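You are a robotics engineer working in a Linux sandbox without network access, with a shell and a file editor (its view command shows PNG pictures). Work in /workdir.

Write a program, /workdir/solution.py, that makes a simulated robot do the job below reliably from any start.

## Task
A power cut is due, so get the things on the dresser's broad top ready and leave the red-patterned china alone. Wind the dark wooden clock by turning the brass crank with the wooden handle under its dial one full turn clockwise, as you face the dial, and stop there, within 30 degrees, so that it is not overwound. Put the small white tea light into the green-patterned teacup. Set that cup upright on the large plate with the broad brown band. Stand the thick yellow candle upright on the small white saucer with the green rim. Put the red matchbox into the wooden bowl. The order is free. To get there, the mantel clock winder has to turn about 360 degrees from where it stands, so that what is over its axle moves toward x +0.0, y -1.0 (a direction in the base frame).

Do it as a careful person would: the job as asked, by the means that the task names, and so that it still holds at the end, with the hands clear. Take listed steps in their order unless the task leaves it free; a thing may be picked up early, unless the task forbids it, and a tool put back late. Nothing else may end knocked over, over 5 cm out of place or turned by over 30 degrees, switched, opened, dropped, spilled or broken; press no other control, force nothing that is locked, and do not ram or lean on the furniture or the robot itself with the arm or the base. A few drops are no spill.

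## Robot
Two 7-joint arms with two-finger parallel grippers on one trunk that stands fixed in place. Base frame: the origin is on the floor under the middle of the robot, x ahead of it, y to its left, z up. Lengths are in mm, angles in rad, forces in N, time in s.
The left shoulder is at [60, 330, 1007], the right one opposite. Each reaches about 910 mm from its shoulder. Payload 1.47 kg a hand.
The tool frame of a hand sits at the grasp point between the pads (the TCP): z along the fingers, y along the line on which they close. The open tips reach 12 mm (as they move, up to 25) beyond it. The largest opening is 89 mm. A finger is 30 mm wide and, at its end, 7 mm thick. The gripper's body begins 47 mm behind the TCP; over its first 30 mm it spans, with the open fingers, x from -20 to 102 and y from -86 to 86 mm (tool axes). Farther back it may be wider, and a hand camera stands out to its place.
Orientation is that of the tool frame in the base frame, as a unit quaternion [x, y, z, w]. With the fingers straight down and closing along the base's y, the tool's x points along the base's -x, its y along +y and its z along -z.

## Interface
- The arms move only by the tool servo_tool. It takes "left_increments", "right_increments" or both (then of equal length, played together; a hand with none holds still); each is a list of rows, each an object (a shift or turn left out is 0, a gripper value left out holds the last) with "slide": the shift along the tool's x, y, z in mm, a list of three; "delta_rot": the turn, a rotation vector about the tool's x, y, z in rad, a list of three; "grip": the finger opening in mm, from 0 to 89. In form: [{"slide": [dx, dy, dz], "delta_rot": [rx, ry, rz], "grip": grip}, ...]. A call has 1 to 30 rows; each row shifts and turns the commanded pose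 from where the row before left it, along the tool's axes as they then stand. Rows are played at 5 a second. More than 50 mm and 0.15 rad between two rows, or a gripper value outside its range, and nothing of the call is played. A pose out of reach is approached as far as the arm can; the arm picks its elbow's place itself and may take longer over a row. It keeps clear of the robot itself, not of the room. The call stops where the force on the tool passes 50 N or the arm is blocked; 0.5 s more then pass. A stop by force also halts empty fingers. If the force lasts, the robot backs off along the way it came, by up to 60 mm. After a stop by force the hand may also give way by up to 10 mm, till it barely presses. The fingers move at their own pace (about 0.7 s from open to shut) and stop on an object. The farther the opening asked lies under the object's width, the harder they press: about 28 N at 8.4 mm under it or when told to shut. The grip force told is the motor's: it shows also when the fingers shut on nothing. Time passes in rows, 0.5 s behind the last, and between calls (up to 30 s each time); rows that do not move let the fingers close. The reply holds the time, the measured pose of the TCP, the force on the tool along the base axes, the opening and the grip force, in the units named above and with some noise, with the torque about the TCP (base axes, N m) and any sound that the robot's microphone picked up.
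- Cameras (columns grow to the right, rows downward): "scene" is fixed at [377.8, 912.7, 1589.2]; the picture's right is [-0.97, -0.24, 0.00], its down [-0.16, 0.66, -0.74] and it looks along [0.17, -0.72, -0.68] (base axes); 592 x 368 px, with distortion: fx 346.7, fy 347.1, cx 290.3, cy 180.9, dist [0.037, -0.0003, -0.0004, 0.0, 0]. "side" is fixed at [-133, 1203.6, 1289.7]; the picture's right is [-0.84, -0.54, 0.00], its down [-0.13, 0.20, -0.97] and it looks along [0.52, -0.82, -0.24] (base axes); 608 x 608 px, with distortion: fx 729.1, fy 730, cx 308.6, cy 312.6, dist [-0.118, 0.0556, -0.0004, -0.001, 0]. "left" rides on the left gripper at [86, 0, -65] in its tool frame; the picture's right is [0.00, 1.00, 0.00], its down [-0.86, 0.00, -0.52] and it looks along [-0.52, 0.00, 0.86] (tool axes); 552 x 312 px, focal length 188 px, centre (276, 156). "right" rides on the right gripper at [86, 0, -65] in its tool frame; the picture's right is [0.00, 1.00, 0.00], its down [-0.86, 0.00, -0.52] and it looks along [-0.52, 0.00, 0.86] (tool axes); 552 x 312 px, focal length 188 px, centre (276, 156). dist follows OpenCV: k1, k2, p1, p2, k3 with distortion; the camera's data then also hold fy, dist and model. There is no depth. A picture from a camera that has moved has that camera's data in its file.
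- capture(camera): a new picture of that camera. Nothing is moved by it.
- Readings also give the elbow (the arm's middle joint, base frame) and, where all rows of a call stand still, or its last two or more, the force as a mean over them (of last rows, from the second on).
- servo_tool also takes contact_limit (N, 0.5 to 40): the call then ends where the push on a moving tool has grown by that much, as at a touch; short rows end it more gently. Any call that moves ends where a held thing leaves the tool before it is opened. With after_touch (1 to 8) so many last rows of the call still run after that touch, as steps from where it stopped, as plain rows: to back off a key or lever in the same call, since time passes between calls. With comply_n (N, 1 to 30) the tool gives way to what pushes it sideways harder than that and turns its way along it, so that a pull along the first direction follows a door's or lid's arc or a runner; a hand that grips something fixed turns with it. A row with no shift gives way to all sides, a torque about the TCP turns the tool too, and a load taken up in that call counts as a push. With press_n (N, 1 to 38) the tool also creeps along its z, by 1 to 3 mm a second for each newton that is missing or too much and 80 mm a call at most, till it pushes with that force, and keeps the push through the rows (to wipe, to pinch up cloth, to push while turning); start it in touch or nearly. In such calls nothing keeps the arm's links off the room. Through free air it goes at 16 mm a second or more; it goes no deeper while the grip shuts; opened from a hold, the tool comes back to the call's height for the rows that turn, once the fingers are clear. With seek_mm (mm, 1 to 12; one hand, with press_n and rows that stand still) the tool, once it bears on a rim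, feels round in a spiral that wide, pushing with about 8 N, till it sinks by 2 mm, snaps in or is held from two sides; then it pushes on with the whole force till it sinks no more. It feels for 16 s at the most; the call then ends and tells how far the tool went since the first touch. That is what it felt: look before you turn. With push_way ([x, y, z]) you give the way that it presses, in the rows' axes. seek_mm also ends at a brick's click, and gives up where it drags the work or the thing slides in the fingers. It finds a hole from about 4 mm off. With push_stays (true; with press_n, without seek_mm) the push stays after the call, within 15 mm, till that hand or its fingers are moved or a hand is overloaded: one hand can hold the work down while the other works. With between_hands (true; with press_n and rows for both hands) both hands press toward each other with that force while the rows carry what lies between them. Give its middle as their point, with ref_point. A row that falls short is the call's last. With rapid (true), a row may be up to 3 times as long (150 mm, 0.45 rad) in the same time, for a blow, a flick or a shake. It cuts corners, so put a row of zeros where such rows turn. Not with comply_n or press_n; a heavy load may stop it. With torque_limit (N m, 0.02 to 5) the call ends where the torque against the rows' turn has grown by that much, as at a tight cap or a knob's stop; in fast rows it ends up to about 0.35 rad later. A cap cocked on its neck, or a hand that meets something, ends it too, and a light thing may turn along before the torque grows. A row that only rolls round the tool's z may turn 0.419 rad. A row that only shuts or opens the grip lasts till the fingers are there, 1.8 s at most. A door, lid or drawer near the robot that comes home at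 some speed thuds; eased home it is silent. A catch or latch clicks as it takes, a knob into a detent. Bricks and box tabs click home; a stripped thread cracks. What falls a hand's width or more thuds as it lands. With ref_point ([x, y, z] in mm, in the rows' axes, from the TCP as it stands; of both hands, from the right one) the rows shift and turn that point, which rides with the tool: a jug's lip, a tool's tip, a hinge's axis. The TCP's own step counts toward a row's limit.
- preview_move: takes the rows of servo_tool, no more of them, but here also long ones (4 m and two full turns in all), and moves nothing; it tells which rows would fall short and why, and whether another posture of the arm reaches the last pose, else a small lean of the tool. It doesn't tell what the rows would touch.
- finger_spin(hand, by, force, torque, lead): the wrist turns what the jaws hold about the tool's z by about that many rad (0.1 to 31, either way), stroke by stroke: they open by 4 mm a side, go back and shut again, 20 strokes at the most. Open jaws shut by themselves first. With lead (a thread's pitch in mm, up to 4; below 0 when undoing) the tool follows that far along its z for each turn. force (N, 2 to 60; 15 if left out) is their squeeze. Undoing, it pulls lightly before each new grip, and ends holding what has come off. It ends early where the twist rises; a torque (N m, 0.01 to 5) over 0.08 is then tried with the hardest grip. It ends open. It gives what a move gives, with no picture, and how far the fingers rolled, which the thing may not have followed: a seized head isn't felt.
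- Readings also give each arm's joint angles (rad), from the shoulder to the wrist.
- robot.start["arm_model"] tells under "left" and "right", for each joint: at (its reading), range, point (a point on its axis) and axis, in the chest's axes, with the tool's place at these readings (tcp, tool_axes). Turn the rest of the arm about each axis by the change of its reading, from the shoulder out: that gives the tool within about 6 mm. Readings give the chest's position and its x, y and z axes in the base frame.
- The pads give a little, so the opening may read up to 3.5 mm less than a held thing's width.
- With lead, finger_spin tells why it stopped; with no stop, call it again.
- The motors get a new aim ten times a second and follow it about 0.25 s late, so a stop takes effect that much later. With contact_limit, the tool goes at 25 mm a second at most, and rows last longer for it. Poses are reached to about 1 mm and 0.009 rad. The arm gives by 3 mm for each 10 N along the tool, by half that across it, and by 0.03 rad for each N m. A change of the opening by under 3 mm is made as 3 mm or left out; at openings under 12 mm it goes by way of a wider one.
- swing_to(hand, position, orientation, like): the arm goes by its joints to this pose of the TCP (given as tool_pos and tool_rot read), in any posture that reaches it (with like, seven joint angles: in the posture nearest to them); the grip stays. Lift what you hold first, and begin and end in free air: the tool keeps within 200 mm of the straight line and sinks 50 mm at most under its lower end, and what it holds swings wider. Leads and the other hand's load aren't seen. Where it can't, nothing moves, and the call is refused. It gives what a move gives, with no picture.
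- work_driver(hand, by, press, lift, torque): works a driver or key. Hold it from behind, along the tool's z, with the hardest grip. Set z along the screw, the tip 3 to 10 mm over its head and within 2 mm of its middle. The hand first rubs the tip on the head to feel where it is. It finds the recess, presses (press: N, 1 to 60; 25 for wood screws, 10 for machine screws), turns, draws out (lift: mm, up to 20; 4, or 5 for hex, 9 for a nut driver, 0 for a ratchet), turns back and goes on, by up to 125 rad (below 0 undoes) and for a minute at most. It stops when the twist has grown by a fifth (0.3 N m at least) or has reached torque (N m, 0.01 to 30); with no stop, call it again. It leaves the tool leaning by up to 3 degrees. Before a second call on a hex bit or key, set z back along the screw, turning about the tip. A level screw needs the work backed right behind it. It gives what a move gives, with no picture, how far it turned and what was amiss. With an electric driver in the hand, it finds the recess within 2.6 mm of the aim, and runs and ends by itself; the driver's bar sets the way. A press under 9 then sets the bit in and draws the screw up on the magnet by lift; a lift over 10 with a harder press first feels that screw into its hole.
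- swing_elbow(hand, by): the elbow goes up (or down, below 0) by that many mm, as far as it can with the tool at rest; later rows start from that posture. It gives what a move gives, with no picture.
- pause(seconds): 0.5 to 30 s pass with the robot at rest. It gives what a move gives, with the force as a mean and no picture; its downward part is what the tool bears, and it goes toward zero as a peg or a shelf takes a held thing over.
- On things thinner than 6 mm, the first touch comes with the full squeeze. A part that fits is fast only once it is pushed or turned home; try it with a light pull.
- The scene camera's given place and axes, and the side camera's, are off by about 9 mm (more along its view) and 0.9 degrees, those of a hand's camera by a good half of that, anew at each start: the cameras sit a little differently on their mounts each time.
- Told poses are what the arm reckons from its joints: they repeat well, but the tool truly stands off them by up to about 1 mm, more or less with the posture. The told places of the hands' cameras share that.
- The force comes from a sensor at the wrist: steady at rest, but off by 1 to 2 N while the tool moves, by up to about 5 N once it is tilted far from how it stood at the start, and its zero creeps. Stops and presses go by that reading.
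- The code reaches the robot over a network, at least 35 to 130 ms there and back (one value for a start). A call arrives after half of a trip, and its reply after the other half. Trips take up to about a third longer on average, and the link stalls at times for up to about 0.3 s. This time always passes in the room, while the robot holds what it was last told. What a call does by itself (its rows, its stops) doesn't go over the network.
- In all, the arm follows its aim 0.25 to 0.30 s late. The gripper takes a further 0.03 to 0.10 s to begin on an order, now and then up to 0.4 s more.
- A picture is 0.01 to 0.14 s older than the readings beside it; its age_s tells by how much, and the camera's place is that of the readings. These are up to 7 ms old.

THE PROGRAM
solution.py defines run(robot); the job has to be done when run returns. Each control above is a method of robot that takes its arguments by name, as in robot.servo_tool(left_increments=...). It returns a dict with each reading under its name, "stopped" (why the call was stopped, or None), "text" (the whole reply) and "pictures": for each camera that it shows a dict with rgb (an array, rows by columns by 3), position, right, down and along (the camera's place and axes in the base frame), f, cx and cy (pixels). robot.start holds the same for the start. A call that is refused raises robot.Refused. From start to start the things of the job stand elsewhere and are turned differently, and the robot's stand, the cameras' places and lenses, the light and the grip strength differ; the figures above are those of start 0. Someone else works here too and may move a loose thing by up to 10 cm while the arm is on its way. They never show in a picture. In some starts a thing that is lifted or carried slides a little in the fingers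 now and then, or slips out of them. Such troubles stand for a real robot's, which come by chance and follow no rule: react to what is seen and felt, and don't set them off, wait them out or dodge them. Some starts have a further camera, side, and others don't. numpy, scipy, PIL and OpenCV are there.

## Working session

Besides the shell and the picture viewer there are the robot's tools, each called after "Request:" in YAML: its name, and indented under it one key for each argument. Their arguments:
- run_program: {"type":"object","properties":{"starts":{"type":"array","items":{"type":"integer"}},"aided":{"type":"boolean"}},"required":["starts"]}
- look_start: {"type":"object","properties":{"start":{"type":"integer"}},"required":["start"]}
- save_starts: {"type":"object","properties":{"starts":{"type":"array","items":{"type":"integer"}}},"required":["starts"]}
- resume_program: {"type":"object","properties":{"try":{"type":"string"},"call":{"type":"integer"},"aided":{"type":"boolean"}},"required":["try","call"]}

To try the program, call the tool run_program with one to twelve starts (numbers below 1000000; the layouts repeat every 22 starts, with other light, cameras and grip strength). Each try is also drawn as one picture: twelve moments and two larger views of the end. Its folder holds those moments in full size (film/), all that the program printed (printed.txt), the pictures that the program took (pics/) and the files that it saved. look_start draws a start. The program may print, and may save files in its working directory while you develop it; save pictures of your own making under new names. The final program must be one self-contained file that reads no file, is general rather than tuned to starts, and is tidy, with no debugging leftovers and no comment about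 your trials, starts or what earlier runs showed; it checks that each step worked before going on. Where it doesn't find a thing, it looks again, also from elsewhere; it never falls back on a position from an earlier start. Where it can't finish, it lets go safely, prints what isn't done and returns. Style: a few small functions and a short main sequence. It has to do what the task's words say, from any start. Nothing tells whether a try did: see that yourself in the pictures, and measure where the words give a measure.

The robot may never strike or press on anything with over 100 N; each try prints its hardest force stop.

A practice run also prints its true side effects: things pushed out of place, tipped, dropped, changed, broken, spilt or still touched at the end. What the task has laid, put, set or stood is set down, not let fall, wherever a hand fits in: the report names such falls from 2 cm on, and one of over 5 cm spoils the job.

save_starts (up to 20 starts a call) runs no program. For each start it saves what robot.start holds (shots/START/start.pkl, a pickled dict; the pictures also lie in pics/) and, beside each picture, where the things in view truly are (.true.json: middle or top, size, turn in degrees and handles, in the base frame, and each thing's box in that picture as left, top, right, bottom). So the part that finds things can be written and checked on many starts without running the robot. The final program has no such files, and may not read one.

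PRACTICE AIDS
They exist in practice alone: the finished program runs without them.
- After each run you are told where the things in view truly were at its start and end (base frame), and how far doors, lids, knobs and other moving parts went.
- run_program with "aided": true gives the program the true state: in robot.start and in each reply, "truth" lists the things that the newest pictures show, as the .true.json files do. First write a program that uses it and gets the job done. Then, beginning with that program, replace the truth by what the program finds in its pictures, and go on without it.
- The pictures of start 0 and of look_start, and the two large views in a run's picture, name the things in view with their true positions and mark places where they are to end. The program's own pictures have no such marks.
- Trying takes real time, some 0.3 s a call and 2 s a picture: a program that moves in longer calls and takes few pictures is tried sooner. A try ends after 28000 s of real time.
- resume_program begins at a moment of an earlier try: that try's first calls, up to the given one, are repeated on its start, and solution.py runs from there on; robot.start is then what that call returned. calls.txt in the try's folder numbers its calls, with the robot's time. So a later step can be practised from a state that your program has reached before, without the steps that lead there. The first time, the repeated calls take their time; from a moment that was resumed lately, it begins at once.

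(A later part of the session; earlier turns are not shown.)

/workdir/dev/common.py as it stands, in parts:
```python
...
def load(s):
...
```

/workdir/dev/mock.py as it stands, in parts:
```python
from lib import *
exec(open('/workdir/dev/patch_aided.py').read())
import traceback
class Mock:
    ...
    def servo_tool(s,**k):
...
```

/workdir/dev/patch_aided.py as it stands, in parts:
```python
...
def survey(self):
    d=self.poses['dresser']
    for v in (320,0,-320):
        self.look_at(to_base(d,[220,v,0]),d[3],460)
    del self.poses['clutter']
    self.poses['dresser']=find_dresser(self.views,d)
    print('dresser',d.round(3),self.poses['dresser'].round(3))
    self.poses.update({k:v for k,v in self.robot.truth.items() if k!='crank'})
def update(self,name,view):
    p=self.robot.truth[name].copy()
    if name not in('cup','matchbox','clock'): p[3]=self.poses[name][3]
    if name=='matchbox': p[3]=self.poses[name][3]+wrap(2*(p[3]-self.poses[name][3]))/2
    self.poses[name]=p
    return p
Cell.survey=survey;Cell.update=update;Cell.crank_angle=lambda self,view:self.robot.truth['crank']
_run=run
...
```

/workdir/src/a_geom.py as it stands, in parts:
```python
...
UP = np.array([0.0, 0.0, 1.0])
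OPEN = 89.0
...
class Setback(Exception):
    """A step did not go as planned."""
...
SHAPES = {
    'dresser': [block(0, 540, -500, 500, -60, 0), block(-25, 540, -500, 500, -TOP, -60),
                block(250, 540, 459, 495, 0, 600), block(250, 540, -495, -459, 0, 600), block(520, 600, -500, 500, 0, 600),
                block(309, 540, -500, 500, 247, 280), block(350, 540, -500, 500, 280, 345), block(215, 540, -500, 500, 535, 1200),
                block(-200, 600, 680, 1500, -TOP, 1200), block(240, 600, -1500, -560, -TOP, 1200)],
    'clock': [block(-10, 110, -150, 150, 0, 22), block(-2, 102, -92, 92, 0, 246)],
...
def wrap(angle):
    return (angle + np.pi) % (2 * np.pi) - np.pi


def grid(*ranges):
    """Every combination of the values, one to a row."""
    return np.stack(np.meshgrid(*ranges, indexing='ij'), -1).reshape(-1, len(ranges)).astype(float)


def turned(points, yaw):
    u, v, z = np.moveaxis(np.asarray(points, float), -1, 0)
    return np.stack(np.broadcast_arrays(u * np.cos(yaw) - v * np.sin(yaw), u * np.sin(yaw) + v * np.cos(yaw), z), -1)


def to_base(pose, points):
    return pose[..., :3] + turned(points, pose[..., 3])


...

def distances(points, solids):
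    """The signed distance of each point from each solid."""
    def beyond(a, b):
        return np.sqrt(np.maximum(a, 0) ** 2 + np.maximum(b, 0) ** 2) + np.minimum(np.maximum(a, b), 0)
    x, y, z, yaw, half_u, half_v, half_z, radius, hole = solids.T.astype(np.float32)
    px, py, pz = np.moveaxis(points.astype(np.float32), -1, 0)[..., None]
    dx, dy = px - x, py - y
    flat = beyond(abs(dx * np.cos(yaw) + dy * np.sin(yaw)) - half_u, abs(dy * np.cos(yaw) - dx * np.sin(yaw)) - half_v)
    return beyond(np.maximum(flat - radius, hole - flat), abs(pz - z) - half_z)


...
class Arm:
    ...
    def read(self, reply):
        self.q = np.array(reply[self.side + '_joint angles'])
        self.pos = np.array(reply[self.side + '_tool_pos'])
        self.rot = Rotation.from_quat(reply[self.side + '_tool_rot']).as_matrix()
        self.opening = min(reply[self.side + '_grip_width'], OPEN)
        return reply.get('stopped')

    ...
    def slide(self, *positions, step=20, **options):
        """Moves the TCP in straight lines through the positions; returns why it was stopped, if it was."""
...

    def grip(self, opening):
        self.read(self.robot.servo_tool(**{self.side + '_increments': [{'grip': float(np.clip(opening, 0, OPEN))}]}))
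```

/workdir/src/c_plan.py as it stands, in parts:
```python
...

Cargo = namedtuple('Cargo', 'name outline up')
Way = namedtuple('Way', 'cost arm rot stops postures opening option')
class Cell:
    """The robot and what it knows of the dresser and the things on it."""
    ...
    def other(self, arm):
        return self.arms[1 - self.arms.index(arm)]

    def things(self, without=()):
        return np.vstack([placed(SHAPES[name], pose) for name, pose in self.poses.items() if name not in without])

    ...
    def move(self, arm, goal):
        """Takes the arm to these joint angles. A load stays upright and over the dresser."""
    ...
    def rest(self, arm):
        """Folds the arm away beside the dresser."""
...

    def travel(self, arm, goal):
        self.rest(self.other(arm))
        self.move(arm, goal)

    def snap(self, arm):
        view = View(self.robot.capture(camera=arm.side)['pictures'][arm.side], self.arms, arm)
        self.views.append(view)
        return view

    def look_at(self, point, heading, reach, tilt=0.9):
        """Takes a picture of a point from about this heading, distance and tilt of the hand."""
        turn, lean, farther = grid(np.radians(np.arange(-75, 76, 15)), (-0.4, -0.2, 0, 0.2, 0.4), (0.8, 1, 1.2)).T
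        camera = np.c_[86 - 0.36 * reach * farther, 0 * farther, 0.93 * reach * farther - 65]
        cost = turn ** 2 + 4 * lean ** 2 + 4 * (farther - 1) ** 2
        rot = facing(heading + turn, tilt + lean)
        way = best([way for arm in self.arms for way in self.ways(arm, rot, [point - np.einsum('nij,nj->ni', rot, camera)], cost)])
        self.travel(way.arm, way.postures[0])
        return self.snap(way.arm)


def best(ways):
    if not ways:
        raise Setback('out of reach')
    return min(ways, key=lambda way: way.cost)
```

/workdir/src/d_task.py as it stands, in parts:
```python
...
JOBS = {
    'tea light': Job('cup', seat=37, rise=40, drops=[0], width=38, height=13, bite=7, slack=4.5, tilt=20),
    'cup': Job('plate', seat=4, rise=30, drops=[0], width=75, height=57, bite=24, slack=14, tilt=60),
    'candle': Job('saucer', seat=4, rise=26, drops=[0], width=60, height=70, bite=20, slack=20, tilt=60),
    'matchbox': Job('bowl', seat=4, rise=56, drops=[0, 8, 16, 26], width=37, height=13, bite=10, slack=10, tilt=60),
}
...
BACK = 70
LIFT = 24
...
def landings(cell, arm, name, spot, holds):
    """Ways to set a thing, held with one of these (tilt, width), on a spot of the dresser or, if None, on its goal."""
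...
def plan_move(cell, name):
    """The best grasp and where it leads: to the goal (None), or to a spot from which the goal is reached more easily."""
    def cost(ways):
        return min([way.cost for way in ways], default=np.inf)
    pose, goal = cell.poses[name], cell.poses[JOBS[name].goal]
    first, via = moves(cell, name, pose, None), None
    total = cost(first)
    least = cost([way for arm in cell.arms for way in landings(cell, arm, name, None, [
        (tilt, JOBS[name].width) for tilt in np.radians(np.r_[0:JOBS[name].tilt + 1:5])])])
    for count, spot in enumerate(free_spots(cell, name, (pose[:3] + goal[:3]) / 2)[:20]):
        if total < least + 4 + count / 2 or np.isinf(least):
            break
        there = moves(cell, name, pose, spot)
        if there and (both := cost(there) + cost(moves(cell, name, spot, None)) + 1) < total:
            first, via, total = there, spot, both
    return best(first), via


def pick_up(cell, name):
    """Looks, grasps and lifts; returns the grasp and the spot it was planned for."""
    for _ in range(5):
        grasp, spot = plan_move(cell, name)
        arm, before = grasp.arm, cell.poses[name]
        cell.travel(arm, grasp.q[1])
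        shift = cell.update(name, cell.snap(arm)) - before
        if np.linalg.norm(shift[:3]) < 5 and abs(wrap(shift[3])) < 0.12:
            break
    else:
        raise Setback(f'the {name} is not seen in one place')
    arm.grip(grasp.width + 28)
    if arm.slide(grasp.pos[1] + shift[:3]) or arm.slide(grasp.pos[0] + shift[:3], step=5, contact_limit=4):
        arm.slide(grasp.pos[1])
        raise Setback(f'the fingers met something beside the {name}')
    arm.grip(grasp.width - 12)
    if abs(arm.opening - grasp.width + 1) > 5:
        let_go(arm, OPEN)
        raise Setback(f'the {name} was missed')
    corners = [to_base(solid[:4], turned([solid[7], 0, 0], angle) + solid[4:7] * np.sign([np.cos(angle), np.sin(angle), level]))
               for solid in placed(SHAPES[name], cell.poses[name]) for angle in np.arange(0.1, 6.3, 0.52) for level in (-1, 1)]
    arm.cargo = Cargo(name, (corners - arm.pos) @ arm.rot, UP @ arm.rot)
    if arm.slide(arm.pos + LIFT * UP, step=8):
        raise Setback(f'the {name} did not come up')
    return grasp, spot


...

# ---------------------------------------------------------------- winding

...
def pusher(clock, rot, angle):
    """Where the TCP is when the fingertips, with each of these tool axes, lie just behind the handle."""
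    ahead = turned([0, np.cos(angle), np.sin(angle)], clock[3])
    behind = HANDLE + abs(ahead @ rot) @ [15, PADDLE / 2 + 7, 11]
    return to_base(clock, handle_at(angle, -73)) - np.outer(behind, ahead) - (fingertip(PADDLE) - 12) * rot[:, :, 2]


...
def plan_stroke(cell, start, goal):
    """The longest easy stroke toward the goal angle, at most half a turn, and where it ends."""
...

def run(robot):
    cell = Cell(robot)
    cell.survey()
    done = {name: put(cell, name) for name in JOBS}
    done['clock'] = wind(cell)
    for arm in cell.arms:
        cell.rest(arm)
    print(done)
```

```bash
cd /workdir && python - <<'EOF'
s=open('src/d_task.py').read()
a=s.index('def pick_up(cell, name):'); b=s.index('# ---------------------------------------------------------------- winding')
new='''def approach(cell, name, plan, index):
    """Goes to a stop of the way that `plan` makes, anew if the thing is then seen elsewhere; returns the way, corrected."""
    for _ in range(5):
        way, before = plan(), cell.poses[name]
        cell.travel(way, index)
        shift = cell.update(name, cell.snap(way.arm)) - before
        if np.linalg.norm(shift[:2]) < 6 and abs(wrap(shift[3])) < 0.1:
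            return way._replace(stops=way.stops + shift[:3])
    raise Setback(f'the {name} is not seen in one place')


def pick_up(cell, name):
    grasp = approach(cell, name, lambda: plan_move(cell, name), 1)
    arm, (tilt, width, spot), pose = grasp.arm, grasp.option, cell.poses[name]
    if arm.slide(grasp.stops[1], grasp.stops[0], step=6, contact_limit=4):
        arm.slide(grasp.stops[1])
        raise Setback(f'the fingers met something beside the {name}')
    cell.snap(arm)
    arm.grip(width - 12)
    print('   grasp', name, arm.side, round(np.degrees(tilt)), width, arm.opening, spot)
    if abs(arm.opening + 1 - width) > 5:
        let_go(arm, grasp.opening)
        raise Setback(f'the {name} was missed')
    frame = to_base(pose, [[0, 0, 0], [1, 0, 0], [0, 0, 1]])
    arm.cargo = Cargo(name, (tilt, width), spot, (to_base(pose, outline(name)) - arm.pos) @ arm.rot,
                      *np.vstack([frame[0] - arm.pos, frame[1:] - frame[0]]) @ arm.rot)
    if arm.slide(arm.pos + LIFT * UP, step=8):
        raise Setback(f'the {name} did not come up')
    cell.snap(arm)


def let_go(arm, *openings):
    arm.cargo = None
    for opening in openings:
        arm.grip(opening)
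    arm.slide(arm.pos - BACK * arm.rot[:, 2], step=12)


def set_down(cell, arm):
    name, hold, spot = arm.cargo[:3]
    job = JOBS[name]

    def plan():
        return best(landings(cell, arm, name, spot, [hold]))
    if spot is None:
        landing = approach(cell, job.goal, plan, 2)
    else:
        cell.travel(landing := plan(), 2)
    hangs = landing.option[2] > 0 or (spot is None and name == 'tea light')
    arm.slide(landing.stops[2])
    touched = arm.slide(landing.stops[0] - (0 if hangs else 10) * UP, step=3, contact_limit=3)
    print('   set down', name, landing.option, touched, (arm.pos - landing.stops[0]).round(1), arm.opening)
    if not arm.holds() or arm.pos[2] > landing.stops[0, 2] + 16:
        arm.slide(landing.stops[2])
        raise Setback(f'the {name} did not come down as planned')
    cell.poses[name] = arm.cargo_pose()
    cell.snap(arm)
    let_go(arm, landing.opening, *[28] * (spot is None and name == 'tea light'))
    cell.update(name, cell.snap(arm))


def is_done(cell, name):
    goal = JOBS[name].goal
    return np.linalg.norm((cell.poses[name] - cell.poses[goal])[:2]) < {'cup': 22, 'plate': 35, 'saucer': 14, 'bowl': 40}[goal]


def put(cell, name):
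    """Brings a thing to its goal, starting over after a setback; tells whether it is there."""
    for _ in range(7):
        try:
            if not cell.carrier():
                if is_done(cell, name):
                    return True
                pick_up(cell, name)
            set_down(cell, cell.carrier())
        except Setback as setback:
            print(f'{name}: {setback}')
            if (arm := cell.carrier()) and not arm.holds():
                cell.poses[name], arm.cargo = arm.cargo_pose(), None
                cell.update(name, cell.snap(arm))
    return False


'''
s=s[:a]+new+s[b:]
s=s.replace("    return best(first), via\n","    grasp = best(first)\n    return grasp._replace(option=grasp.option + (via,))\n")
s=s.replace('"""The best grasp and where it leads: to the goal (None), or to a spot from which the goal is reached more easily."""','"""The best grasp; its option ends with where it leads: the goal (None) or a spot from which that is easier to reach."""')
a=s.index('def run(robot):')
s=s[:a]+'''def push(cell, stroke):
    """Pushes the handle round with the fingertips and looks where it then stands."""
    arm, rot, end = stroke.arm, stroke.rot[None], stroke.option
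    cell.travel(stroke, 0)
    cell.update_crank(cell.snap(arm))
    clock, start = cell.poses['clock'], cell.crank
    path = [pusher(clock, rot, angle)[0] for angle in np.linspace(start - 0.4, end, int((end - start) / 0.12) + 4)]
    back = 75 * stroke.rot[:, 2]
    if not arm.slide(path[0] - back, path[0], step=6, contact_limit=4):
        stopped = arm.slide(*path[1:], contact_limit=10)
        cell.crank = reached = start - 0.4 + (end - start + 0.4) * np.linalg.norm(path - arm.pos, axis=1).argmin() / (len(path) - 1)
        cell.snap(arm)
        arm.slide(pusher(clock, rot, reached - 0.25)[0], step=4)
    arm.slide(arm.pos - back, step=12)
    cell.update_crank(cell.snap(arm))
    print('   stroke', arm.side, np.degrees([start, end, cell.crank]).round())


def wind(cell):
    """Turns the crank once round, stroke by stroke; tells whether it stands where it should."""
    goal = cell.crank + 2 * np.pi
    for _ in range(10):
        if cell.crank > goal - 0.25:
            break
        try:
            push(cell, plan_stroke(cell, cell.crank, goal - 0.05))
        except Setback as setback:
            print(f'clock: {setback}')
    return abs(cell.crank - goal) < 0.5


def run(robot):
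    cell = Cell(robot)
    cell.survey()
    done = {'tea light': put(cell, 'tea light')}
    if done['tea light']:
        del cell.poses['tea light']
    done.update({name: put(cell, name) for name in ('matchbox', 'cup', 'candle')})
    done['clock'] = wind(cell)
    for arm in cell.arms:
        cell.rest(arm)
    print(done)
'''
open('src/d_task.py','w').write(s)

s=open('src/c_plan.py').read()
s=s.replace("Cargo = namedtuple('Cargo', 'name outline up')","Cargo = namedtuple('Cargo', 'name hold spot outline foot ahead up')")
s=s.replace('''    def travel(self, arm, goal):
        self.rest(self.other(arm))
        self.move(arm, goal)
''','''    def travel(self, way, index):
        """Takes a hand to a stop of its way, with the other arm folded away."""
        arm = way.arm
        self.rest(self.other(arm))
        if not arm.cargo:
            arm.grip(min(arm.opening, way.opening))
        self.move(arm, way.postures[index])
        if not arm.cargo:
            arm.grip(way.opening)
''')
s=s.replace("        self.travel(way.arm, way.postures[0])\n","        self.travel(way, 0)\n")
s=s.replace('''    def things(self, without=()):''','''    def carrier(self):
        return next((arm for arm in self.arms if arm.cargo), None)

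    def things(self, without=()):''')
open('src/c_plan.py','w').write(s)

s=open('src/a_geom.py').read()
s=s.replace('''    def grip(self, opening):
        self.read(self.robot.servo_tool(**{self.side + '_increments': [{'grip': float(np.clip(opening, 0, OPEN))}]}))
''','''    def grip(self, opening):
        if abs(opening - self.opening) > 1:
            self.read(self.robot.servo_tool(**{self.side + '_increments': [{'grip': float(np.clip(opening, 0, OPEN))}]}))

    def holds(self):
        return self.opening > self.cargo.hold[1] - 8

    def cargo_pose(self):
        ahead = self.rot @ self.cargo.ahead
        return np.r_[self.pos + self.rot @ self.cargo.foot, np.arctan2(ahead[1], ahead[0])]
''')
s=s.replace('''def distances(points, solids):''','''def outline(name):
    """Points round the top and the bottom of each solid of a shape."""
    angle, level = grid(np.arange(0.1, 6.3, 0.52), (-1, 1)).T
    corners = np.sign(np.c_[np.cos(angle), np.sin(angle), level])
    return np.vstack([solid[:3] + turned([solid[7], 0, 0], angle) + solid[4:7] * corners for solid in np.array(SHAPES[name])])


def distances(points, solids):''')
open('src/a_geom.py','w').write(s)

s=open('dev/patch_aided.py').read()
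s=s.replace("""    self.poses.update({k:v for k,v in self.robot.truth.items() if k!='crank'})
""","""    self.poses.update({k:v for k,v in self.robot.truth.items() if k!='crank'})
    self.poses['crank']=self.poses['clock'];self.crank=self.robot.truth['crank']
""")
s=s.replace("Cell.survey=survey;Cell.update=update;Cell.crank_angle=lambda self,view:self.robot.truth['crank']","""def update_crank(self,view):
    self.poses['crank']=self.update('clock',view);self.crank=self.robot.truth['crank']
Cell.survey=survey;Cell.update=update;Cell.update_crank=update_crank""")
s=s.replace("""    del self.poses['clutter']
    self.poses['dresser']""","""    del self.poses['clutter']
    self.poses['dresser']""")
open('dev/patch_aided.py','w').write(s)
EOF
cat > dev/build.sh <<'EOF'
cd /workdir; cat src/[a-e]_*.py > solution.py; for p in "$@"; do cat dev/patch_$p.py >> solution.py; done; python -m py_compile solution.py && rm -rf __pycache__; wc -l solution.py
EOF
sh dev/build.sh aided; python - <<'EOF'
import pickle
st,log=pickle.load(open('/workdir/runs/006_start0/log.pkl','rb'))
for n,k,r in log:
    if r.get('truth'):
        for t in r['truth']:
            if 'winder' in t['name']: print(t)
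EOF
```

```text
771 solution.py
{'name': 'mantel clock winder', 'centre': [484.0, 580.0, 951.0], 'handles': [[468.0, 580.0, 944.0]], 'moves': 'turns', 'axis': [1.0, 0.0, 0.0], 'pivot': [530.0, 580.0, 974.0], 'now': 0.0, 'shut_open': [0.0, 360.0]}
{'name': 'mantel clock winder', 'centre': [484.0, 580.0, 951.0], 'handles': [[468.0, 580.0, 944.0]], 'moves': 'turns', 'axis': [1.0, 0.0, 0.0], 'pivot': [530.0, 580.0, 974.0], 'now': 0.0, 'shut_open': [0.0, 360.0]}
{'name': 'mantel clock winder', 'centre': [484.0, 580.0, 951.0], 'handles': [[468.0, 580.0, 944.0]], 'moves': 'turns', 'axis': [1.0, 0.0, 0.0], 'pivot': [530.0, 580.0, 974.0], 'now': 0.0, 'shut_open': [0.0, 360.0]}
{'name': 'mantel clock winder', 'centre': [484.0, 580.0, 951.0], 'handles': [[468.0, 580.0, 944.0]], 'moves': 'turns', 'axis': [1.0, 0.0, 0.0], 'pivot': [530.0, 580.0, 974.0], 'now': 0.0, 'shut_open': [0.0, 360.0]}
{'name': 'mantel clock winder', 'centre': [484.0, 580.0, 951.0], 'handles': [[468.0, 580.0, 944.0]], 'moves': 'turns', 'axis': [1.0, 0.0, 0.0], 'pivot': [530.0, 580.0, 974.0], 'now': 0.0, 'shut_open': [0.0, 360.0]}
{'name': 'mantel clock winder', 'centre': [484.0, 580.0, 951.0], 'handles': [[468.0, 580.0, 944.0]], 'moves': 'turns', 'axis': [1.0, 0.0, 0.0], 'pivot': [530.0, 580.0, 974.0], 'now': 0.0, 'shut_open': [0.0, 360.0]}
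{'name': 'mantel clock winder', 'centre': [484.0, 580.0, 951.0], 'handles': [[468.0, 580.0, 944.0]], 'moves': 'turns', 'axis': [1.0, 0.0, 0.0], 'pivot': [530.0, 580.0, 974.0], 'now': 0.0, 'shut_open': [0.0, 360.0]}
{'name': 'mantel clock winder', 'centre': [484.0, 580.0, 951.0], 'handles': [[468.0, 580.0, 944.0]], 'moves': 'turns', 'axis': [1.0, 0.0, 0.0], 'pivot': [530.0, 580.0, 974.0], 'now': 0.0, 'shut_open': [0.0, 360.0]}
{'name': 'mantel clock winder', 'centre': [484.0, 580.0, 951.0], 'handles': [[468.0, 580.0, 944.0]], 'moves': 'turns', 'axis': [1.0, 0.0, 0.0], 'pivot': [530.0, 580.0, 974.0], 'now': 0.0, 'shut_open': [0.0, 360.0]}
{'name': 'mantel clock winder', 'centre': [484.0, 580.0, 951.0], 'handles': [[468.0, 580.0, 944.0]], 'moves': 'turns', 'axis': [1.0, 0.0, 0.0], 'pivot': [530.0, 580.0, 974.0], 'now': 0.0, 'shut_open': [0.0, 360.0]}
{'name': 'mantel clock winder', 'centre': [484.0, 580.0, 951.0], 'handles': [[468.0, 580.0, 944.0]], 'moves': 'turns', 'axis': [1.0, 0.0, 0.0], 'pivot': [530.0, 580.0, 974.0], 'now': 0.0, 'shut_open': [0.0, 360.0]}
{'name': 'mantel clock winder', 'centre': [484.0, 580.0, 951.0], 'handles': [[468.0, 580.0, 944.0]], 'moves': 'turns', 'axis': [1.0, 0.0, 0.0], 'pivot': [530.0, 580.0, 974.0], 'now': 0.0, 'shut_open': [0.0, 360.0]}
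{'name': 'mantel clock winder', 'centre': [484.0, 580.0, 951.0], 'handles': [[468.0, 580.0, 944.0]], 'moves': 'turns', 'axis': [1.0, 0.0, 0.0], 'pivot': [530.0, 580.0, 974.0], 'now': 0.0, 'shut_open': [0.0, 360.0]}
{'name': 'mantel clock winder', 'centre': [484.0, 580.0, 951.0], 'handles': [[468.0, 580.0, 944.0]], 'moves': 'turns', 'axis': [1.0, 0.0, 0.0], 'pivot': [530.0, 580.0, 974.0], 'now': 0.0, 'shut_open': [0.0, 360.0]}
{'name': 'mantel clock winder', 'centre': [484.0, 580.0, 951.0], 'handles': [[468.0, 580.0, 944.0]], 'moves': 'turns', 'axis': [1.0, 0.0, 0.0], 'pivot': [530.0, 580.0, 974.0], 'now': 0.0, 'shut_open': [0.0, 360.0]}
{'name': 'mantel clock winder', 'centre': [484.0, 580.0, 951.0], 'handles': [[468.0, 580.0, 944.0]], 'moves': 'turns', 'axis': [1.0, 0.0, 0.0], 'pivot': [530.0, 580.0, 974.0], 'now': 0.0, 'shut_open': [0.0, 360.0]}
{'name': 'mantel clock winder', 'centre': [484.0, 580.0, 951.0], 'handles': [[468.0, 580.0, 944.0]], 'moves': 'turns', 'axis': [1.0, 0.0, 0.0], 'pivot': [530.0, 580.0, 974.0], 'now': 0.0, 'shut_open': [0.0, 360.0]}
{'name': 'mantel clock winder', 'centre': [484.0, 580.0, 951.0], 'handles': [[468.0, 580.0, 944.0]], 'moves': 'turns', 'axis': [1.0, 0.0, 0.0], 'pivot': [530.0, 580.0, 974.0], 'now': 0.0, 'shut_open': [0.0, 360.0]}
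{'name': 'mantel clock winder', 'centre': [484.0, 580.0, 951.0], 'handles': [[468.0, 580.0, 944.0]], 'moves': 'turns', 'axis': [1.0, 0.0, 0.0], 'pivot': [530.0, 580.0, 974.0], 'now': 0.0, 'shut_open': [0.0, 360.0]}
{'name': 'mantel clock winder', 'centre': [484.0, 580.0, 951.0], 'handles': [[468.0, 580.0, 944.0]], 'moves': 'turns', 'axis': [1.0, 0.0, 0.0], 'pivot': [530.0, 580.0, 974.0], 'now': 0.0, 'shut_open': [0.0, 360.0]}
{'name': 'mantel clock winder', 'centre': [484.0, 580.0, 951.0], 'handles': [[468.0, 580.0, 944.0]], 'moves': 'turns', 'axis': [1.0, 0.0, 0.0], 'pivot': [530.0, 580.0, 974.0], 'now': 0.0, 'shut_open': [0.0, 360.0]}
{'name': 'mantel clock winder', 'centre': [484.0, 580.0, 951.0], 'handles': [[468.0, 580.0, 944.0]], 'moves': 'turns', 'axis': [1.0, 0.0, 0.0], 'pivot': [530.0, 580.0, 974.0], 'now': 0.0, 'shut_open': [0.0, 360.0]}
{'name': 'mantel clock winder', 'centre': [484.0, 580.0, 951.0], 'handles': [[468.0, 580.0, 944.0]], 'moves': 'turns', 'axis': [1.0, 0.0, 0.0], 'pivot': [530.0, 580.0, 974.0], 'now': 0.0, 'shut_open': [0.0, 360.0]}
{'name': 'mantel clock winder', 'centre': [484.0, 580.0, 951.0], 'handles': [[468.0, 580.0, 944.0]], 'moves': 'turns', 'axis': [1.0, 0.0, 0.0], 'pivot': [530.0, 580.0, 974.0], 'now': 0.0, 'shut_open': [0.0, 360.0]}
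{'name': 'mantel clock winder', 'centre': [484.0, 580.0, 951.0], 'handles': [[468.0, 580.0, 944.0]], 'moves': 'turns', 'axis': [1.0, 0.0, 0.0], 'pivot': [530.0, 580.0, 974.0], 'now': 0.0, 'shut_open': [0.0, 360.0]}
{'name': 'mantel clock winder', 'centre': [484.0, 580.0, 951.0], 'handles': [[468.0, 580.0, 944.0]], 'moves': 'turns', 'axis': [1.0, 0.0, 0.0], 'pivot': [530.0, 580.0, 974.0], 'now': 0.0, 'shut_open': [0.0, 360.0]}
{'name': 'mantel clock winder', 'centre': [484.0, 580.0, 951.0], 'handles': [[468.0, 580.0, 944.0]], 'moves': 'turns', 'axis': [1.0, 0.0, 0.0], 'pivot': [530.0, 580.0, 974.0], 'now': 0.0, 'shut_open': [0.0, 360.0]}
{'name': 'mantel clock winder', 'centre': [484.0, 580.0, 951.0], 'handles': [[468.0, 580.0, 944.0]], 'moves': 'turns', 'axis': [1.0, 0.0, 0.0], 'pivot': [530.0, 580.0, 974.0], 'now': 0.0, 'shut_open': [0.0, 360.0]}
{'name': 'mantel clock winder', 'centre': [484.0, 580.0, 951.0], 'handles': [[468.0, 580.0, 944.0]], 'moves': 'turns', 'axis': [1.0, 0.0, 0.0], 'pivot': [530.0, 580.0, 974.0], 'now': 0.0, 'shut_open': [0.0, 360.0]}
{'name': 'mantel clock winder', 'centre': [484.0, 580.0, 951.0], 'handles': [[468.0, 580.0, 944.0]], 'moves': 'turns', 'axis': [1.0, 0.0, 0.0], 'pivot': [530.0, 580.0, 974.0], 'now': 0.0, 'shut_open': [0.0, 360.0]}
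{'name': 'mantel clock winder', 'centre': [484.0, 580.0, 951.0], 'handles': [[468.0, 580.0, 944.0]], 'moves': 'turns', 'axis': [1.0, 0.0, 0.0], 'pivot': [530.0, 580.0, 974.0], 'now': 0.0, 'shut_open': [0.0, 360.0]}
{'name': 'mantel clock winder', 'centre': [484.0, 580.0, 951.0], 'handles': [[468.0, 580.0, 944.0]], 'moves': 'turns', 'axis': [1.0, 0.0, 0.0], 'pivot': [530.0, 580.0, 974.0], 'now': 0.0, 'shut_open': [0.0, 360.0]}
{'name': 'mantel clock winder', 'centre': [484.0, 580.0, 951.0], 'handles': [[468.0, 580.0, 944.0]], 'moves': 'turns', 'axis': [1.0, 0.0, 0.0], 'pivot': [530.0, 580.0, 974.0], 'now': 0.0, 'shut_open': [0.0, 360.0]}
{'name': 'mantel clock winder', 'centre': [484.0, 580.0, 951.0], 'handles': [[468.0, 580.0, 944.0]], 'moves': 'turns', 'axis': [1.0, 0.0, 0.0], 'pivot': [530.0, 580.0, 974.0], 'now': 0.0, 'shut_open': [0.0, 360.0]}
{'name': 'mantel clock winder', 'centre': [484.0, 580.0, 951.0], 'handles': [[468.0, 580.0, 944.0]], 'moves': 'turns', 'axis': [1.0, 0.0, 0.0], 'pivot': [530.0, 580.0, 974.0], 'now': 0.0, 'shut_open': [0.0, 360.0]}
{'name': 'mantel clock winder', 'centre': [484.0, 580.0, 951.0], 'handles': [[468.0, 580.0, 944.0]], 'moves': 'turns', 'axis': [1.0, 0.0, 0.0], 'pivot': [530.0, 580.0, 974.0], 'now': 0.0, 'shut_open': [0.0, 360.0]}
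{'name': 'mantel clock winder', 'centre': [484.0, 580.0, 951.0], 'handles': [[468.0, 580.0, 944.0]], 'moves': 'turns', 'axis': [1.0, 0.0, 0.0], 'pivot': [530.0, 580.0, 974.0], 'now': 0.0, 'shut_open': [0.0, 360.0]}
{'name': 'mantel clock winder', 'centre': [484.0, 580.0, 951.0], 'handles': [[468.0, 580.0, 944.0]], 'moves': 'turns', 'axis': [1.0, 0.0, 0.0], 'pivot': [530.0, 580.0, 974.0], 'now': 0.0, 'shut_open': [0.0, 360.0]}
{'name': 'mantel clock winder', 'centre': [484.0, 580.0, 951.0], 'handles': [[468.0, 580.0, 944.0]], 'moves': 'turns', 'axis': [1.0, 0.0, 0.0], 'pivot': [530.0, 580.0, 974.0], 'now': 0.0, 'shut_open': [0.0, 360.0]}
{'name': 'mantel clock winder', 'centre': [484.0, 580.0, 951.0], 'handles': [[468.0, 580.0, 944.0]], 'moves': 'turns', 'axis': [1.0, 0.0, 0.0], 'pivot': [530.0, 580.0, 974.0], 'now': 0.0, 'shut_open': [0.0, 360.0]}
{'name': 'mantel clock winder', 'centre': [484.0, 580.0, 951.0], 'handles': [[468.0, 580.0, 944.0]], 'moves': 'turns', 'axis': [1.0, 0.0, 0.0], 'pivot': [530.0, 580.0, 974.0], 'now': 0.0, 'shut_open': [0.0, 360.0]}
{'name': 'mantel clock winder', 'centre': [484.0, 580.0, 951.0], 'handles': [[468.0, 580.0, 944.0]], 'moves': 'turns', 'axis': [1.0, 0.0, 0.0], 'pivot': [530.0, 580.0, 974.0], 'now': 0.0, 'shut_open': [0.0, 360.0]}
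{'name': 'mantel clock winder', 'centre': [484.0, 580.0, 951.0], 'handles': [[468.0, 580.0, 944.0]], 'moves': 'turns', 'axis': [1.0, 0.0, 0.0], 'pivot': [530.0, 580.0, 974.0], 'now': 0.0, 'shut_open': [0.0, 360.0]}
{'name': 'mantel clock winder', 'centre': [484.0, 580.0, 951.0], 'handles': [[468.0, 580.0, 944.0]], 'moves': 'turns', 'axis': [1.0, 0.0, 0.0], 'pivot': [530.0, 580.0, 974.0], 'now': 0.0, 'shut_open': [0.0, 360.0]}
{'name': 'mantel clock winder', 'centre': [484.0, 580.0, 951.0], 'handles': [[468.0, 580.0, 944.0]], 'moves': 'turns', 'axis': [1.0, 0.0, 0.0], 'pivot': [530.0, 580.0, 974.0], 'now': 0.0, 'shut_open': [0.0, 360.0]}
{'name': 'mantel clock winder', 'centre': [484.0, 580.0, 951.0], 'handles': [[468.0, 580.0, 944.0]], 'moves': 'turns', 'axis': [1.0, 0.0, 0.0], 'pivot': [530.0, 580.0, 974.0], 'now': 0.0, 'shut_open': [0.0, 360.0]}
{'name': 'mantel clock winder', 'centre': [484.0, 580.0, 951.0], 'handles': [[468.0, 580.0, 944.0]], 'moves': 'turns', 'axis': [1.0, 0.0, 0.0], 'pivot': [530.0, 580.0, 974.0], 'now': 0.0, 'shut_open': [0.0, 360.0]}
{'name': 'mantel clock winder', 'centre': [484.0, 580.0, 951.0], 'handles': [[468.0, 580.0, 944.0]], 'moves': 'turns', 'axis': [1.0, 0.0, 0.0], 'pivot': [530.0, 580.0, 974.0], 'now': 0.0, 'shut_open': [0.0, 360.0]}
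{'name': 'mantel clock winder', 'centre': [484.0, 580.0, 951.0], 'handles': [[468.0, 580.0, 944.0]], 'moves': 'turns', 'axis': [1.0, 0.0, 0.0], 'pivot': [530.0, 580.0, 974.0], 'now': 0.0, 'shut_open': [0.0, 360.0]}
{'name': 'mantel clock winder', 'centre': [484.0, 580.0, 951.0], 'handles': [[468.0, 580.0, 944.0]], 'moves': 'turns', 'axis': [1.0, 0.0, 0.0], 'pivot': [530.0, 580.0, 974.0], 'now': 0.0, 'shut_open': [0.0, 360.0]}
{'name': 'mantel clock winder', 'centre': [484.0, 580.0, 951.0], 'handles': [[468.0, 580.0, 944.0]], 'moves': 'turns', 'axis': [1.0, 0.0, 0.0], 'pivot': [530.0, 580.0, 974.0], 'now': 0.0, 'shut_open': [0.0, 360.0]}
{'name': 'mantel clock winder', 'centre': [484.0, 580.0, 951.0], 'handles': [[468.0, 580.0, 944.0]], 'moves': 'turns', 'axis': [1.0, 0.0, 0.0], 'pivot': [530.0, 580.0, 974.0], 'now': 0.0, 'shut_open': [0.0, 360.0]}
{'name': 'mantel clock winder', 'centre': [484.0, 580.0, 951.0], 'handles': [[468.0, 580.0, 944.0]], 'moves': 'turns', 'axis': [1.0, 0.0, 0.0], 'pivot': [530.0, 580.0, 974.0], 'now': 0.0, 'shut_open': [0.0, 360.0]}
{'name': 'mantel clock winder', 'centre': [484.0, 580.0, 951.0], 'handles': [[468.0, 580.0, 944.0]], 'moves': 'turns', 'axis': [1.0, 0.0, 0.0], 'pivot': [530.0, 580.0, 974.0], 'now': 0.0, 'shut_open': [0.0, 360.0]}
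{'name': 'mantel clock winder', 'centre': [484.0, 580.0, 951.0], 'handles': [[468.0, 580.0, 944.0]], 'moves': 'turns', 'axis': [1.0, 0.0, 0.0], 'pivot': [530.0, 580.0, 974.0], 'now': 0.0, 'shut_open': [0.0, 360.0]}
{'name': 'mantel clock winder', 'centre': [484.0, 580.0, 951.0], 'handles': [[468.0, 580.0, 944.0]], 'moves': 'turns', 'axis': [1.0, 0.0, 0.0], 'pivot': [530.0, 580.0, 974.0], 'now': 0.0, 'shut_open': [0.0, 360.0]}
{'name': 'mantel clock winder', 'centre': [484.0, 580.0, 951.0], 'handles': [[468.0, 580.0, 944.0]], 'moves': 'turns', 'axis': [1.0, 0.0, 0.0], 'pivot': [530.0, 580.0, 974.0], 'now': 0.0, 'shut_open': [0.0, 360.0]}
{'name': 'mantel clock winder', 'centre': [484.0, 580.0, 951.0], 'handles': [[468.0, 580.0, 944.0]], 'moves': 'turns', 'axis': [1.0, 0.0, 0.0], 'pivot': [530.0, 580.0, 974.0], 'now': 0.0, 'shut_open': [0.0, 360.0]}
{'name': 'mantel clock winder', 'centre': [484.0, 580.0, 951.0], 'handles': [[468.0, 580.0, 944.0]], 'moves': 'turns', 'axis': [1.0, 0.0, 0.0], 'pivot': [530.0, 580.0, 974.0], 'now': 0.0, 'shut_open': [0.0, 360.0]}
{'name': 'mantel clock winder', 'centre': [484.0, 580.0, 951.0], 'handles': [[468.0, 580.0, 944.0]], 'moves': 'turns', 'axis': [1.0, 0.0, 0.0], 'pivot': [530.0, 580.0, 974.0], 'now': 0.0, 'shut_open': [0.0, 360.0]}
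{'name': 'mantel clock winder', 'centre': [484.0, 580.0, 951.0], 'handles': [[468.0, 580.0, 944.0]], 'moves': 'turns', 'axis': [1.0, 0.0, 0.0], 'pivot': [530.0, 580.0, 974.0], 'now': 0.0, 'shut_open': [0.0, 360.0]}
{'name': 'mantel clock winder', 'centre': [484.0, 580.0, 951.0], 'handles': [[468.0, 580.0, 944.0]], 'moves': 'turns', 'axis': [1.0, 0.0, 0.0], 'pivot': [530.0, 580.0, 974.0], 'now': 0.0, 'shut_open': [0.0, 360.0]}
{'name': 'mantel clock winder', 'centre': [484.0, 580.0, 951.0], 'handles': [[468.0, 580.0, 944.0]], 'moves': 'turns', 'axis': [1.0, 0.0, 0.0], 'pivot': [530.0, 580.0, 974.0], 'now': 0.0, 'shut_open': [0.0, 360.0]}
{'name': 'mantel clock winder', 'centre': [484.0, 580.0, 951.0], 'handles': [[468.0, 580.0, 944.0]], 'moves': 'turns', 'axis': [1.0, 0.0, 0.0], 'pivot': [530.0, 580.0, 974.0], 'now': 0.0, 'shut_open': [0.0, 360.0]}
{'name': 'mantel clock winder', 'centre': [484.0, 580.0, 951.0], 'handles': [[468.0, 580.0, 944.0]], 'moves': 'turns', 'axis': [1.0, 0.0, 0.0], 'pivot': [530.0, 580.0, 974.0], 'now': 0.0, 'shut_open': [0.0, 360.0]}
{'name': 'mantel clock winder', 'centre': [484.0, 580.0, 951.0], 'handles': [[468.0, 580.0, 944.0]], 'moves': 'turns', 'axis': [1.0, 0.0, 0.0], 'pivot': [530.0, 580.0, 974.0], 'now': 0.0, 'shut_open': [0.0, 360.0]}
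{'name': 'mantel clock winder', 'centre': [484.0, 580.0, 951.0], 'handles': [[468.0, 580.0, 944.0]], 'moves': 'turns', 'axis': [1.0, 0.0, 0.0], 'pivot': [530.0, 580.0, 974.0], 'now': 0.0, 'shut_open': [0.0, 360.0]}
{'name': 'mantel clock winder', 'centre': [484.0, 580.0, 951.0], 'handles': [[468.0, 580.0, 944.0]], 'moves': 'turns', 'axis': [1.0, 0.0, 0.0], 'pivot': [530.0, 580.0, 974.0], 'now': 0.0, 'shut_open': [0.0, 360.0]}
{'name': 'mantel clock winder', 'centre': [484.0, 580.0, 951.0], 'handles': [[468.0, 580.0, 944.0]], 'moves': 'turns', 'axis': [1.0, 0.0, 0.0], 'pivot': [530.0, 580.0, 974.0], 'now': 0.0, 'shut_open': [0.0, 360.0]}
{'name': 'mantel clock winder', 'centre': [484.0, 580.0, 951.0], 'handles': [[468.0, 580.0, 944.0]], 'moves': 'turns', 'axis': [1.0, 0.0, 0.0], 'pivot': [530.0, 580.0, 974.0], 'now': 0.0, 'shut_open': [0.0, 360.0]}
{'name': 'mantel clock winder', 'centre': [484.0, 580.0, 951.0], 'handles': [[468.0, 580.0, 944.0]], 'moves': 'turns', 'axis': [1.0, 0.0, 0.0], 'pivot': [530.0, 580.0, 974.0], 'now': 0.0, 'shut_open': [0.0, 360.0]}
{'name': 'mantel clock winder', 'centre': [484.0, 580.0, 951.0], 'handles': [[468.0, 580.0, 944.0]], 'moves': 'turns', 'axis': [1.0, 0.0, 0.0], 'pivot': [530.0, 580.0, 974.0], 'now': 0.0, 'shut_open': [0.0, 360.0]}
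{'name': 'mantel clock winder', 'centre': [484.0, 580.0, 951.0], 'handles': [[468.0, 580.0, 944.0]], 'moves': 'turns', 'axis': [1.0, 0.0, 0.0], 'pivot': [530.0, 580.0, 974.0], 'now': 0.0, 'shut_open': [0.0, 360.0]}
{'name': 'mantel clock winder', 'centre': [484.0, 580.0, 951.0], 'handles': [[468.0, 580.0, 944.0]], 'moves': 'turns', 'axis': [1.0, 0.0, 0.0], 'pivot': [530.0, 580.0, 974.0], 'now': 0.0, 'shut_open': [0.0, 360.0]}
{'name': 'mantel clock winder', 'centre': [484.0, 580.0, 951.0], 'handles': [[468.0, 580.0, 944.0]], 'moves': 'turns', 'axis': [1.0, 0.0, 0.0], 'pivot': [530.0, 580.0, 974.0], 'now': 0.0, 'shut_open': [0.0, 360.0]}
{'name': 'mantel clock winder', 'centre': [484.0, 580.0, 951.0], 'handles': [[468.0, 580.0, 944.0]], 'moves': 'turns', 'axis': [1.0, 0.0, 0.0], 'pivot': [530.0, 580.0, 974.0], 'now': 0.0, 'shut_open': [0.0, 360.0]}
{'name': 'mantel clock winder', 'centre': [484.0, 580.0, 951.0], 'handles': [[468.0, 580.0, 944.0]], 'moves': 'turns', 'axis': [1.0, 0.0, 0.0], 'pivot': [530.0, 580.0, 974.0], 'now': 0.0, 'shut_open': [0.0, 360.0]}
{'name': 'mantel clock winder', 'centre': [484.0, 580.0, 951.0], 'handles': [[468.0, 580.0, 944.0]], 'moves': 'turns', 'axis': [1.0, 0.0, 0.0], 'pivot': [530.0, 580.0, 974.0], 'now': 0.0, 'shut_open': [0.0, 360.0]}
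{'name': 'mantel clock winder', 'centre': [484.0, 580.0, 951.0], 'handles': [[468.0, 580.0, 944.0]], 'moves': 'turns', 'axis': [1.0, 0.0, 0.0], 'pivot': [530.0, 580.0, 974.0], 'now': 0.0, 'shut_open': [0.0, 360.0]}
{'name': 'mantel clock winder', 'centre': [484.0, 580.0, 951.0], 'handles': [[468.0, 580.0, 944.0]], 'moves': 'turns', 'axis': [1.0, 0.0, 0.0], 'pivot': [530.0, 580.0, 974.0], 'now': 0.0, 'shut_open': [0.0, 360.0]}
{'name': 'mantel clock winder', 'centre': [484.0, 580.0, 951.0], 'handles': [[468.0, 580.0, 944.0]], 'moves': 'turns', 'axis': [1.0, 0.0, 0.0], 'pivot': [530.0, 580.0, 974.0], 'now': 0.0, 'shut_open': [0.0, 360.0]}
{'name': 'mantel clock winder', 'centre': [484.0, 580.0, 951.0], 'handles': [[468.0, 580.0, 944.0]], 'moves': 'turns', 'axis': [1.0, 0.0, 0.0], 'pivot': [530.0, 580.0, 974.0], 'now': 0.0, 'shut_open': [0.0, 360.0]}
{'name': 'mantel clock winder', 'centre': [484.0, 580.0, 951.0], 'handles': [[468.0, 580.0, 944.0]], 'moves': 'turns', 'axis': [1.0, 0.0, 0.0], 'pivot': [530.0, 580.0, 974.0], 'now': 0.0, 'shut_open': [0.0, 360.0]}
{'name': 'mantel clock winder', 'centre': [484.0, 580.0, 951.0], 'handles': [[468.0, 580.0, 944.0]], 'moves': 'turns', 'axis': [1.0, 0.0, 0.0], 'pivot': [530.0, 580.0, 974.0], 'now': 0.0, 'shut_open': [0.0, 360.0]}
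{'name': 'mantel clock winder', 'centre': [484.0, 580.0, 951.0], 'handles': [[468.0, 580.0, 944.0]], 'moves': 'turns', 'axis': [1.0, 0.0, 0.0], 'pivot': [530.0, 580.0, 974.0], 'now': 0.0, 'shut_open': [0.0, 360.0]}
{'name': 'mantel clock winder', 'centre': [484.0, 580.0, 951.0], 'handles': [[468.0, 580.0, 944.0]], 'moves': 'turns', 'axis': [1.0, 0.0, 0.0], 'pivot': [530.0, 580.0, 974.0], 'now': 0.0, 'shut_open': [0.0, 360.0]}
{'name': 'mantel clock winder', 'centre': [484.0, 580.0, 951.0], 'handles': [[468.0, 580.0, 944.0]], 'moves': 'turns', 'axis': [1.0, 0.0, 0.0], 'pivot': [530.0, 580.0, 974.0], 'now': 0.0, 'shut_open': [0.0, 360.0]}
{'name': 'mantel clock winder', 'centre': [484.0, 580.0, 951.0], 'handles': [[468.0, 580.0, 944.0]], 'moves': 'turns', 'axis': [1.0, 0.0, 0.0], 'pivot': [530.0, 580.0, 974.0], 'now': 0.0, 'shut_open': [0.0, 360.0]}
{'name': 'mantel clock winder', 'centre': [484.0, 580.0, 951.0], 'handles': [[468.0, 580.0, 944.0]], 'moves': 'turns', 'axis': [1.0, 0.0, 0.0], 'pivot': [530.0, 580.0, 974.0], 'now': 0.0, 'shut_open': [0.0, 360.0]}
{'name': 'mantel clock winder', 'centre': [484.0, 580.0, 951.0], 'handles': [[468.0, 580.0, 944.0]], 'moves': 'turns', 'axis': [1.0, 0.0, 0.0], 'pivot': [530.0, 580.0, 974.0], 'now': 0.0, 'shut_open': [0.0, 360.0]}
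{'name': 'mantel clock winder', 'centre': [484.0, 580.0, 951.0], 'handles': [[468.0, 580.0, 944.0]], 'moves': 'turns', 'axis': [1.0, 0.0, 0.0], 'pivot': [530.0, 580.0, 974.0], 'now': 0.0, 'shut_open': [0.0, 360.0]}
{'name': 'mantel clock winder', 'centre': [484.0, 580.0, 951.0], 'handles': [[468.0, 580.0, 944.0]], 'moves': 'turns', 'axis': [1.0, 0.0, 0.0], 'pivot': [530.0, 580.0, 974.0], 'now': 0.0, 'shut_open': [0.0, 360.0]}
{'name': 'mantel clock winder', 'centre': [484.0, 580.0, 951.0], 'handles': [[468.0, 580.0, 944.0]], 'moves': 'turns', 'axis': [1.0, 0.0, 0.0], 'pivot': [530.0, 580.0, 974.0], 'now': 0.0, 'shut_open': [0.0, 360.0]}
{'name': 'mantel clock winder', 'centre': [484.0, 580.0, 951.0], 'handles': [[468.0, 580.0, 944.0]], 'moves': 'turns', 'axis': [1.0, 0.0, 0.0], 'pivot': [530.0, 580.0, 974.0], 'now': 0.0, 'shut_open': [0.0, 360.0]}
{'name': 'mantel clock winder', 'centre': [484.0, 580.0, 951.0], 'handles': [[468.0, 580.0, 944.0]], 'moves': 'turns', 'axis': [1.0, 0.0, 0.0], 'pivot': [530.0, 580.0, 974.0], 'now': 0.0, 'shut_open': [0.0, 360.0]}
{'name': 'mantel clock winder', 'centre': [484.0, 580.0, 951.0], 'handles': [[468.0, 580.0, 944.0]], 'moves': 'turns', 'axis': [1.0, 0.0, 0.0], 'pivot': [530.0, 580.0, 974.0], 'now': 0.0, 'shut_open': [0.0, 360.0]}
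{'name': 'mantel clock winder', 'centre': [484.0, 580.0, 951.0], 'handles': [[468.0, 580.0, 944.0]], 'moves': 'turns', 'axis': [1.0, 0.0, 0.0], 'pivot': [530.0, 580.0, 974.0], 'now': 0.0, 'shut_open': [0.0, 360.0]}
{'name': 'mantel clock winder', 'centre': [484.0, 580.0, 951.0], 'handles': [[468.0, 580.0, 944.0]], 'moves': 'turns', 'axis': [1.0, 0.0, 0.0], 'pivot': [530.0, 580.0, 974.0], 'now': 0.0, 'shut_open': [0.0, 360.0]}
{'name': 'mantel clock winder', 'centre': [484.0, 580.0, 951.0], 'handles': [[468.0, 580.0, 944.0]], 'moves': 'turns', 'axis': [1.0, 0.0, 0.0], 'pivot': [530.0, 580.0, 974.0], 'now': 0.0, 'shut_open': [0.0, 360.0]}
{'name': 'mantel clock winder', 'centre': [484.0, 580.0, 951.0], 'handles': [[468.0, 580.0, 944.0]], 'moves': 'turns', 'axis': [1.0, 0.0, 0.0], 'pivot': [530.0, 580.0, 974.0], 'now': 0.0, 'shut_open': [0.0, 360.0]}
```

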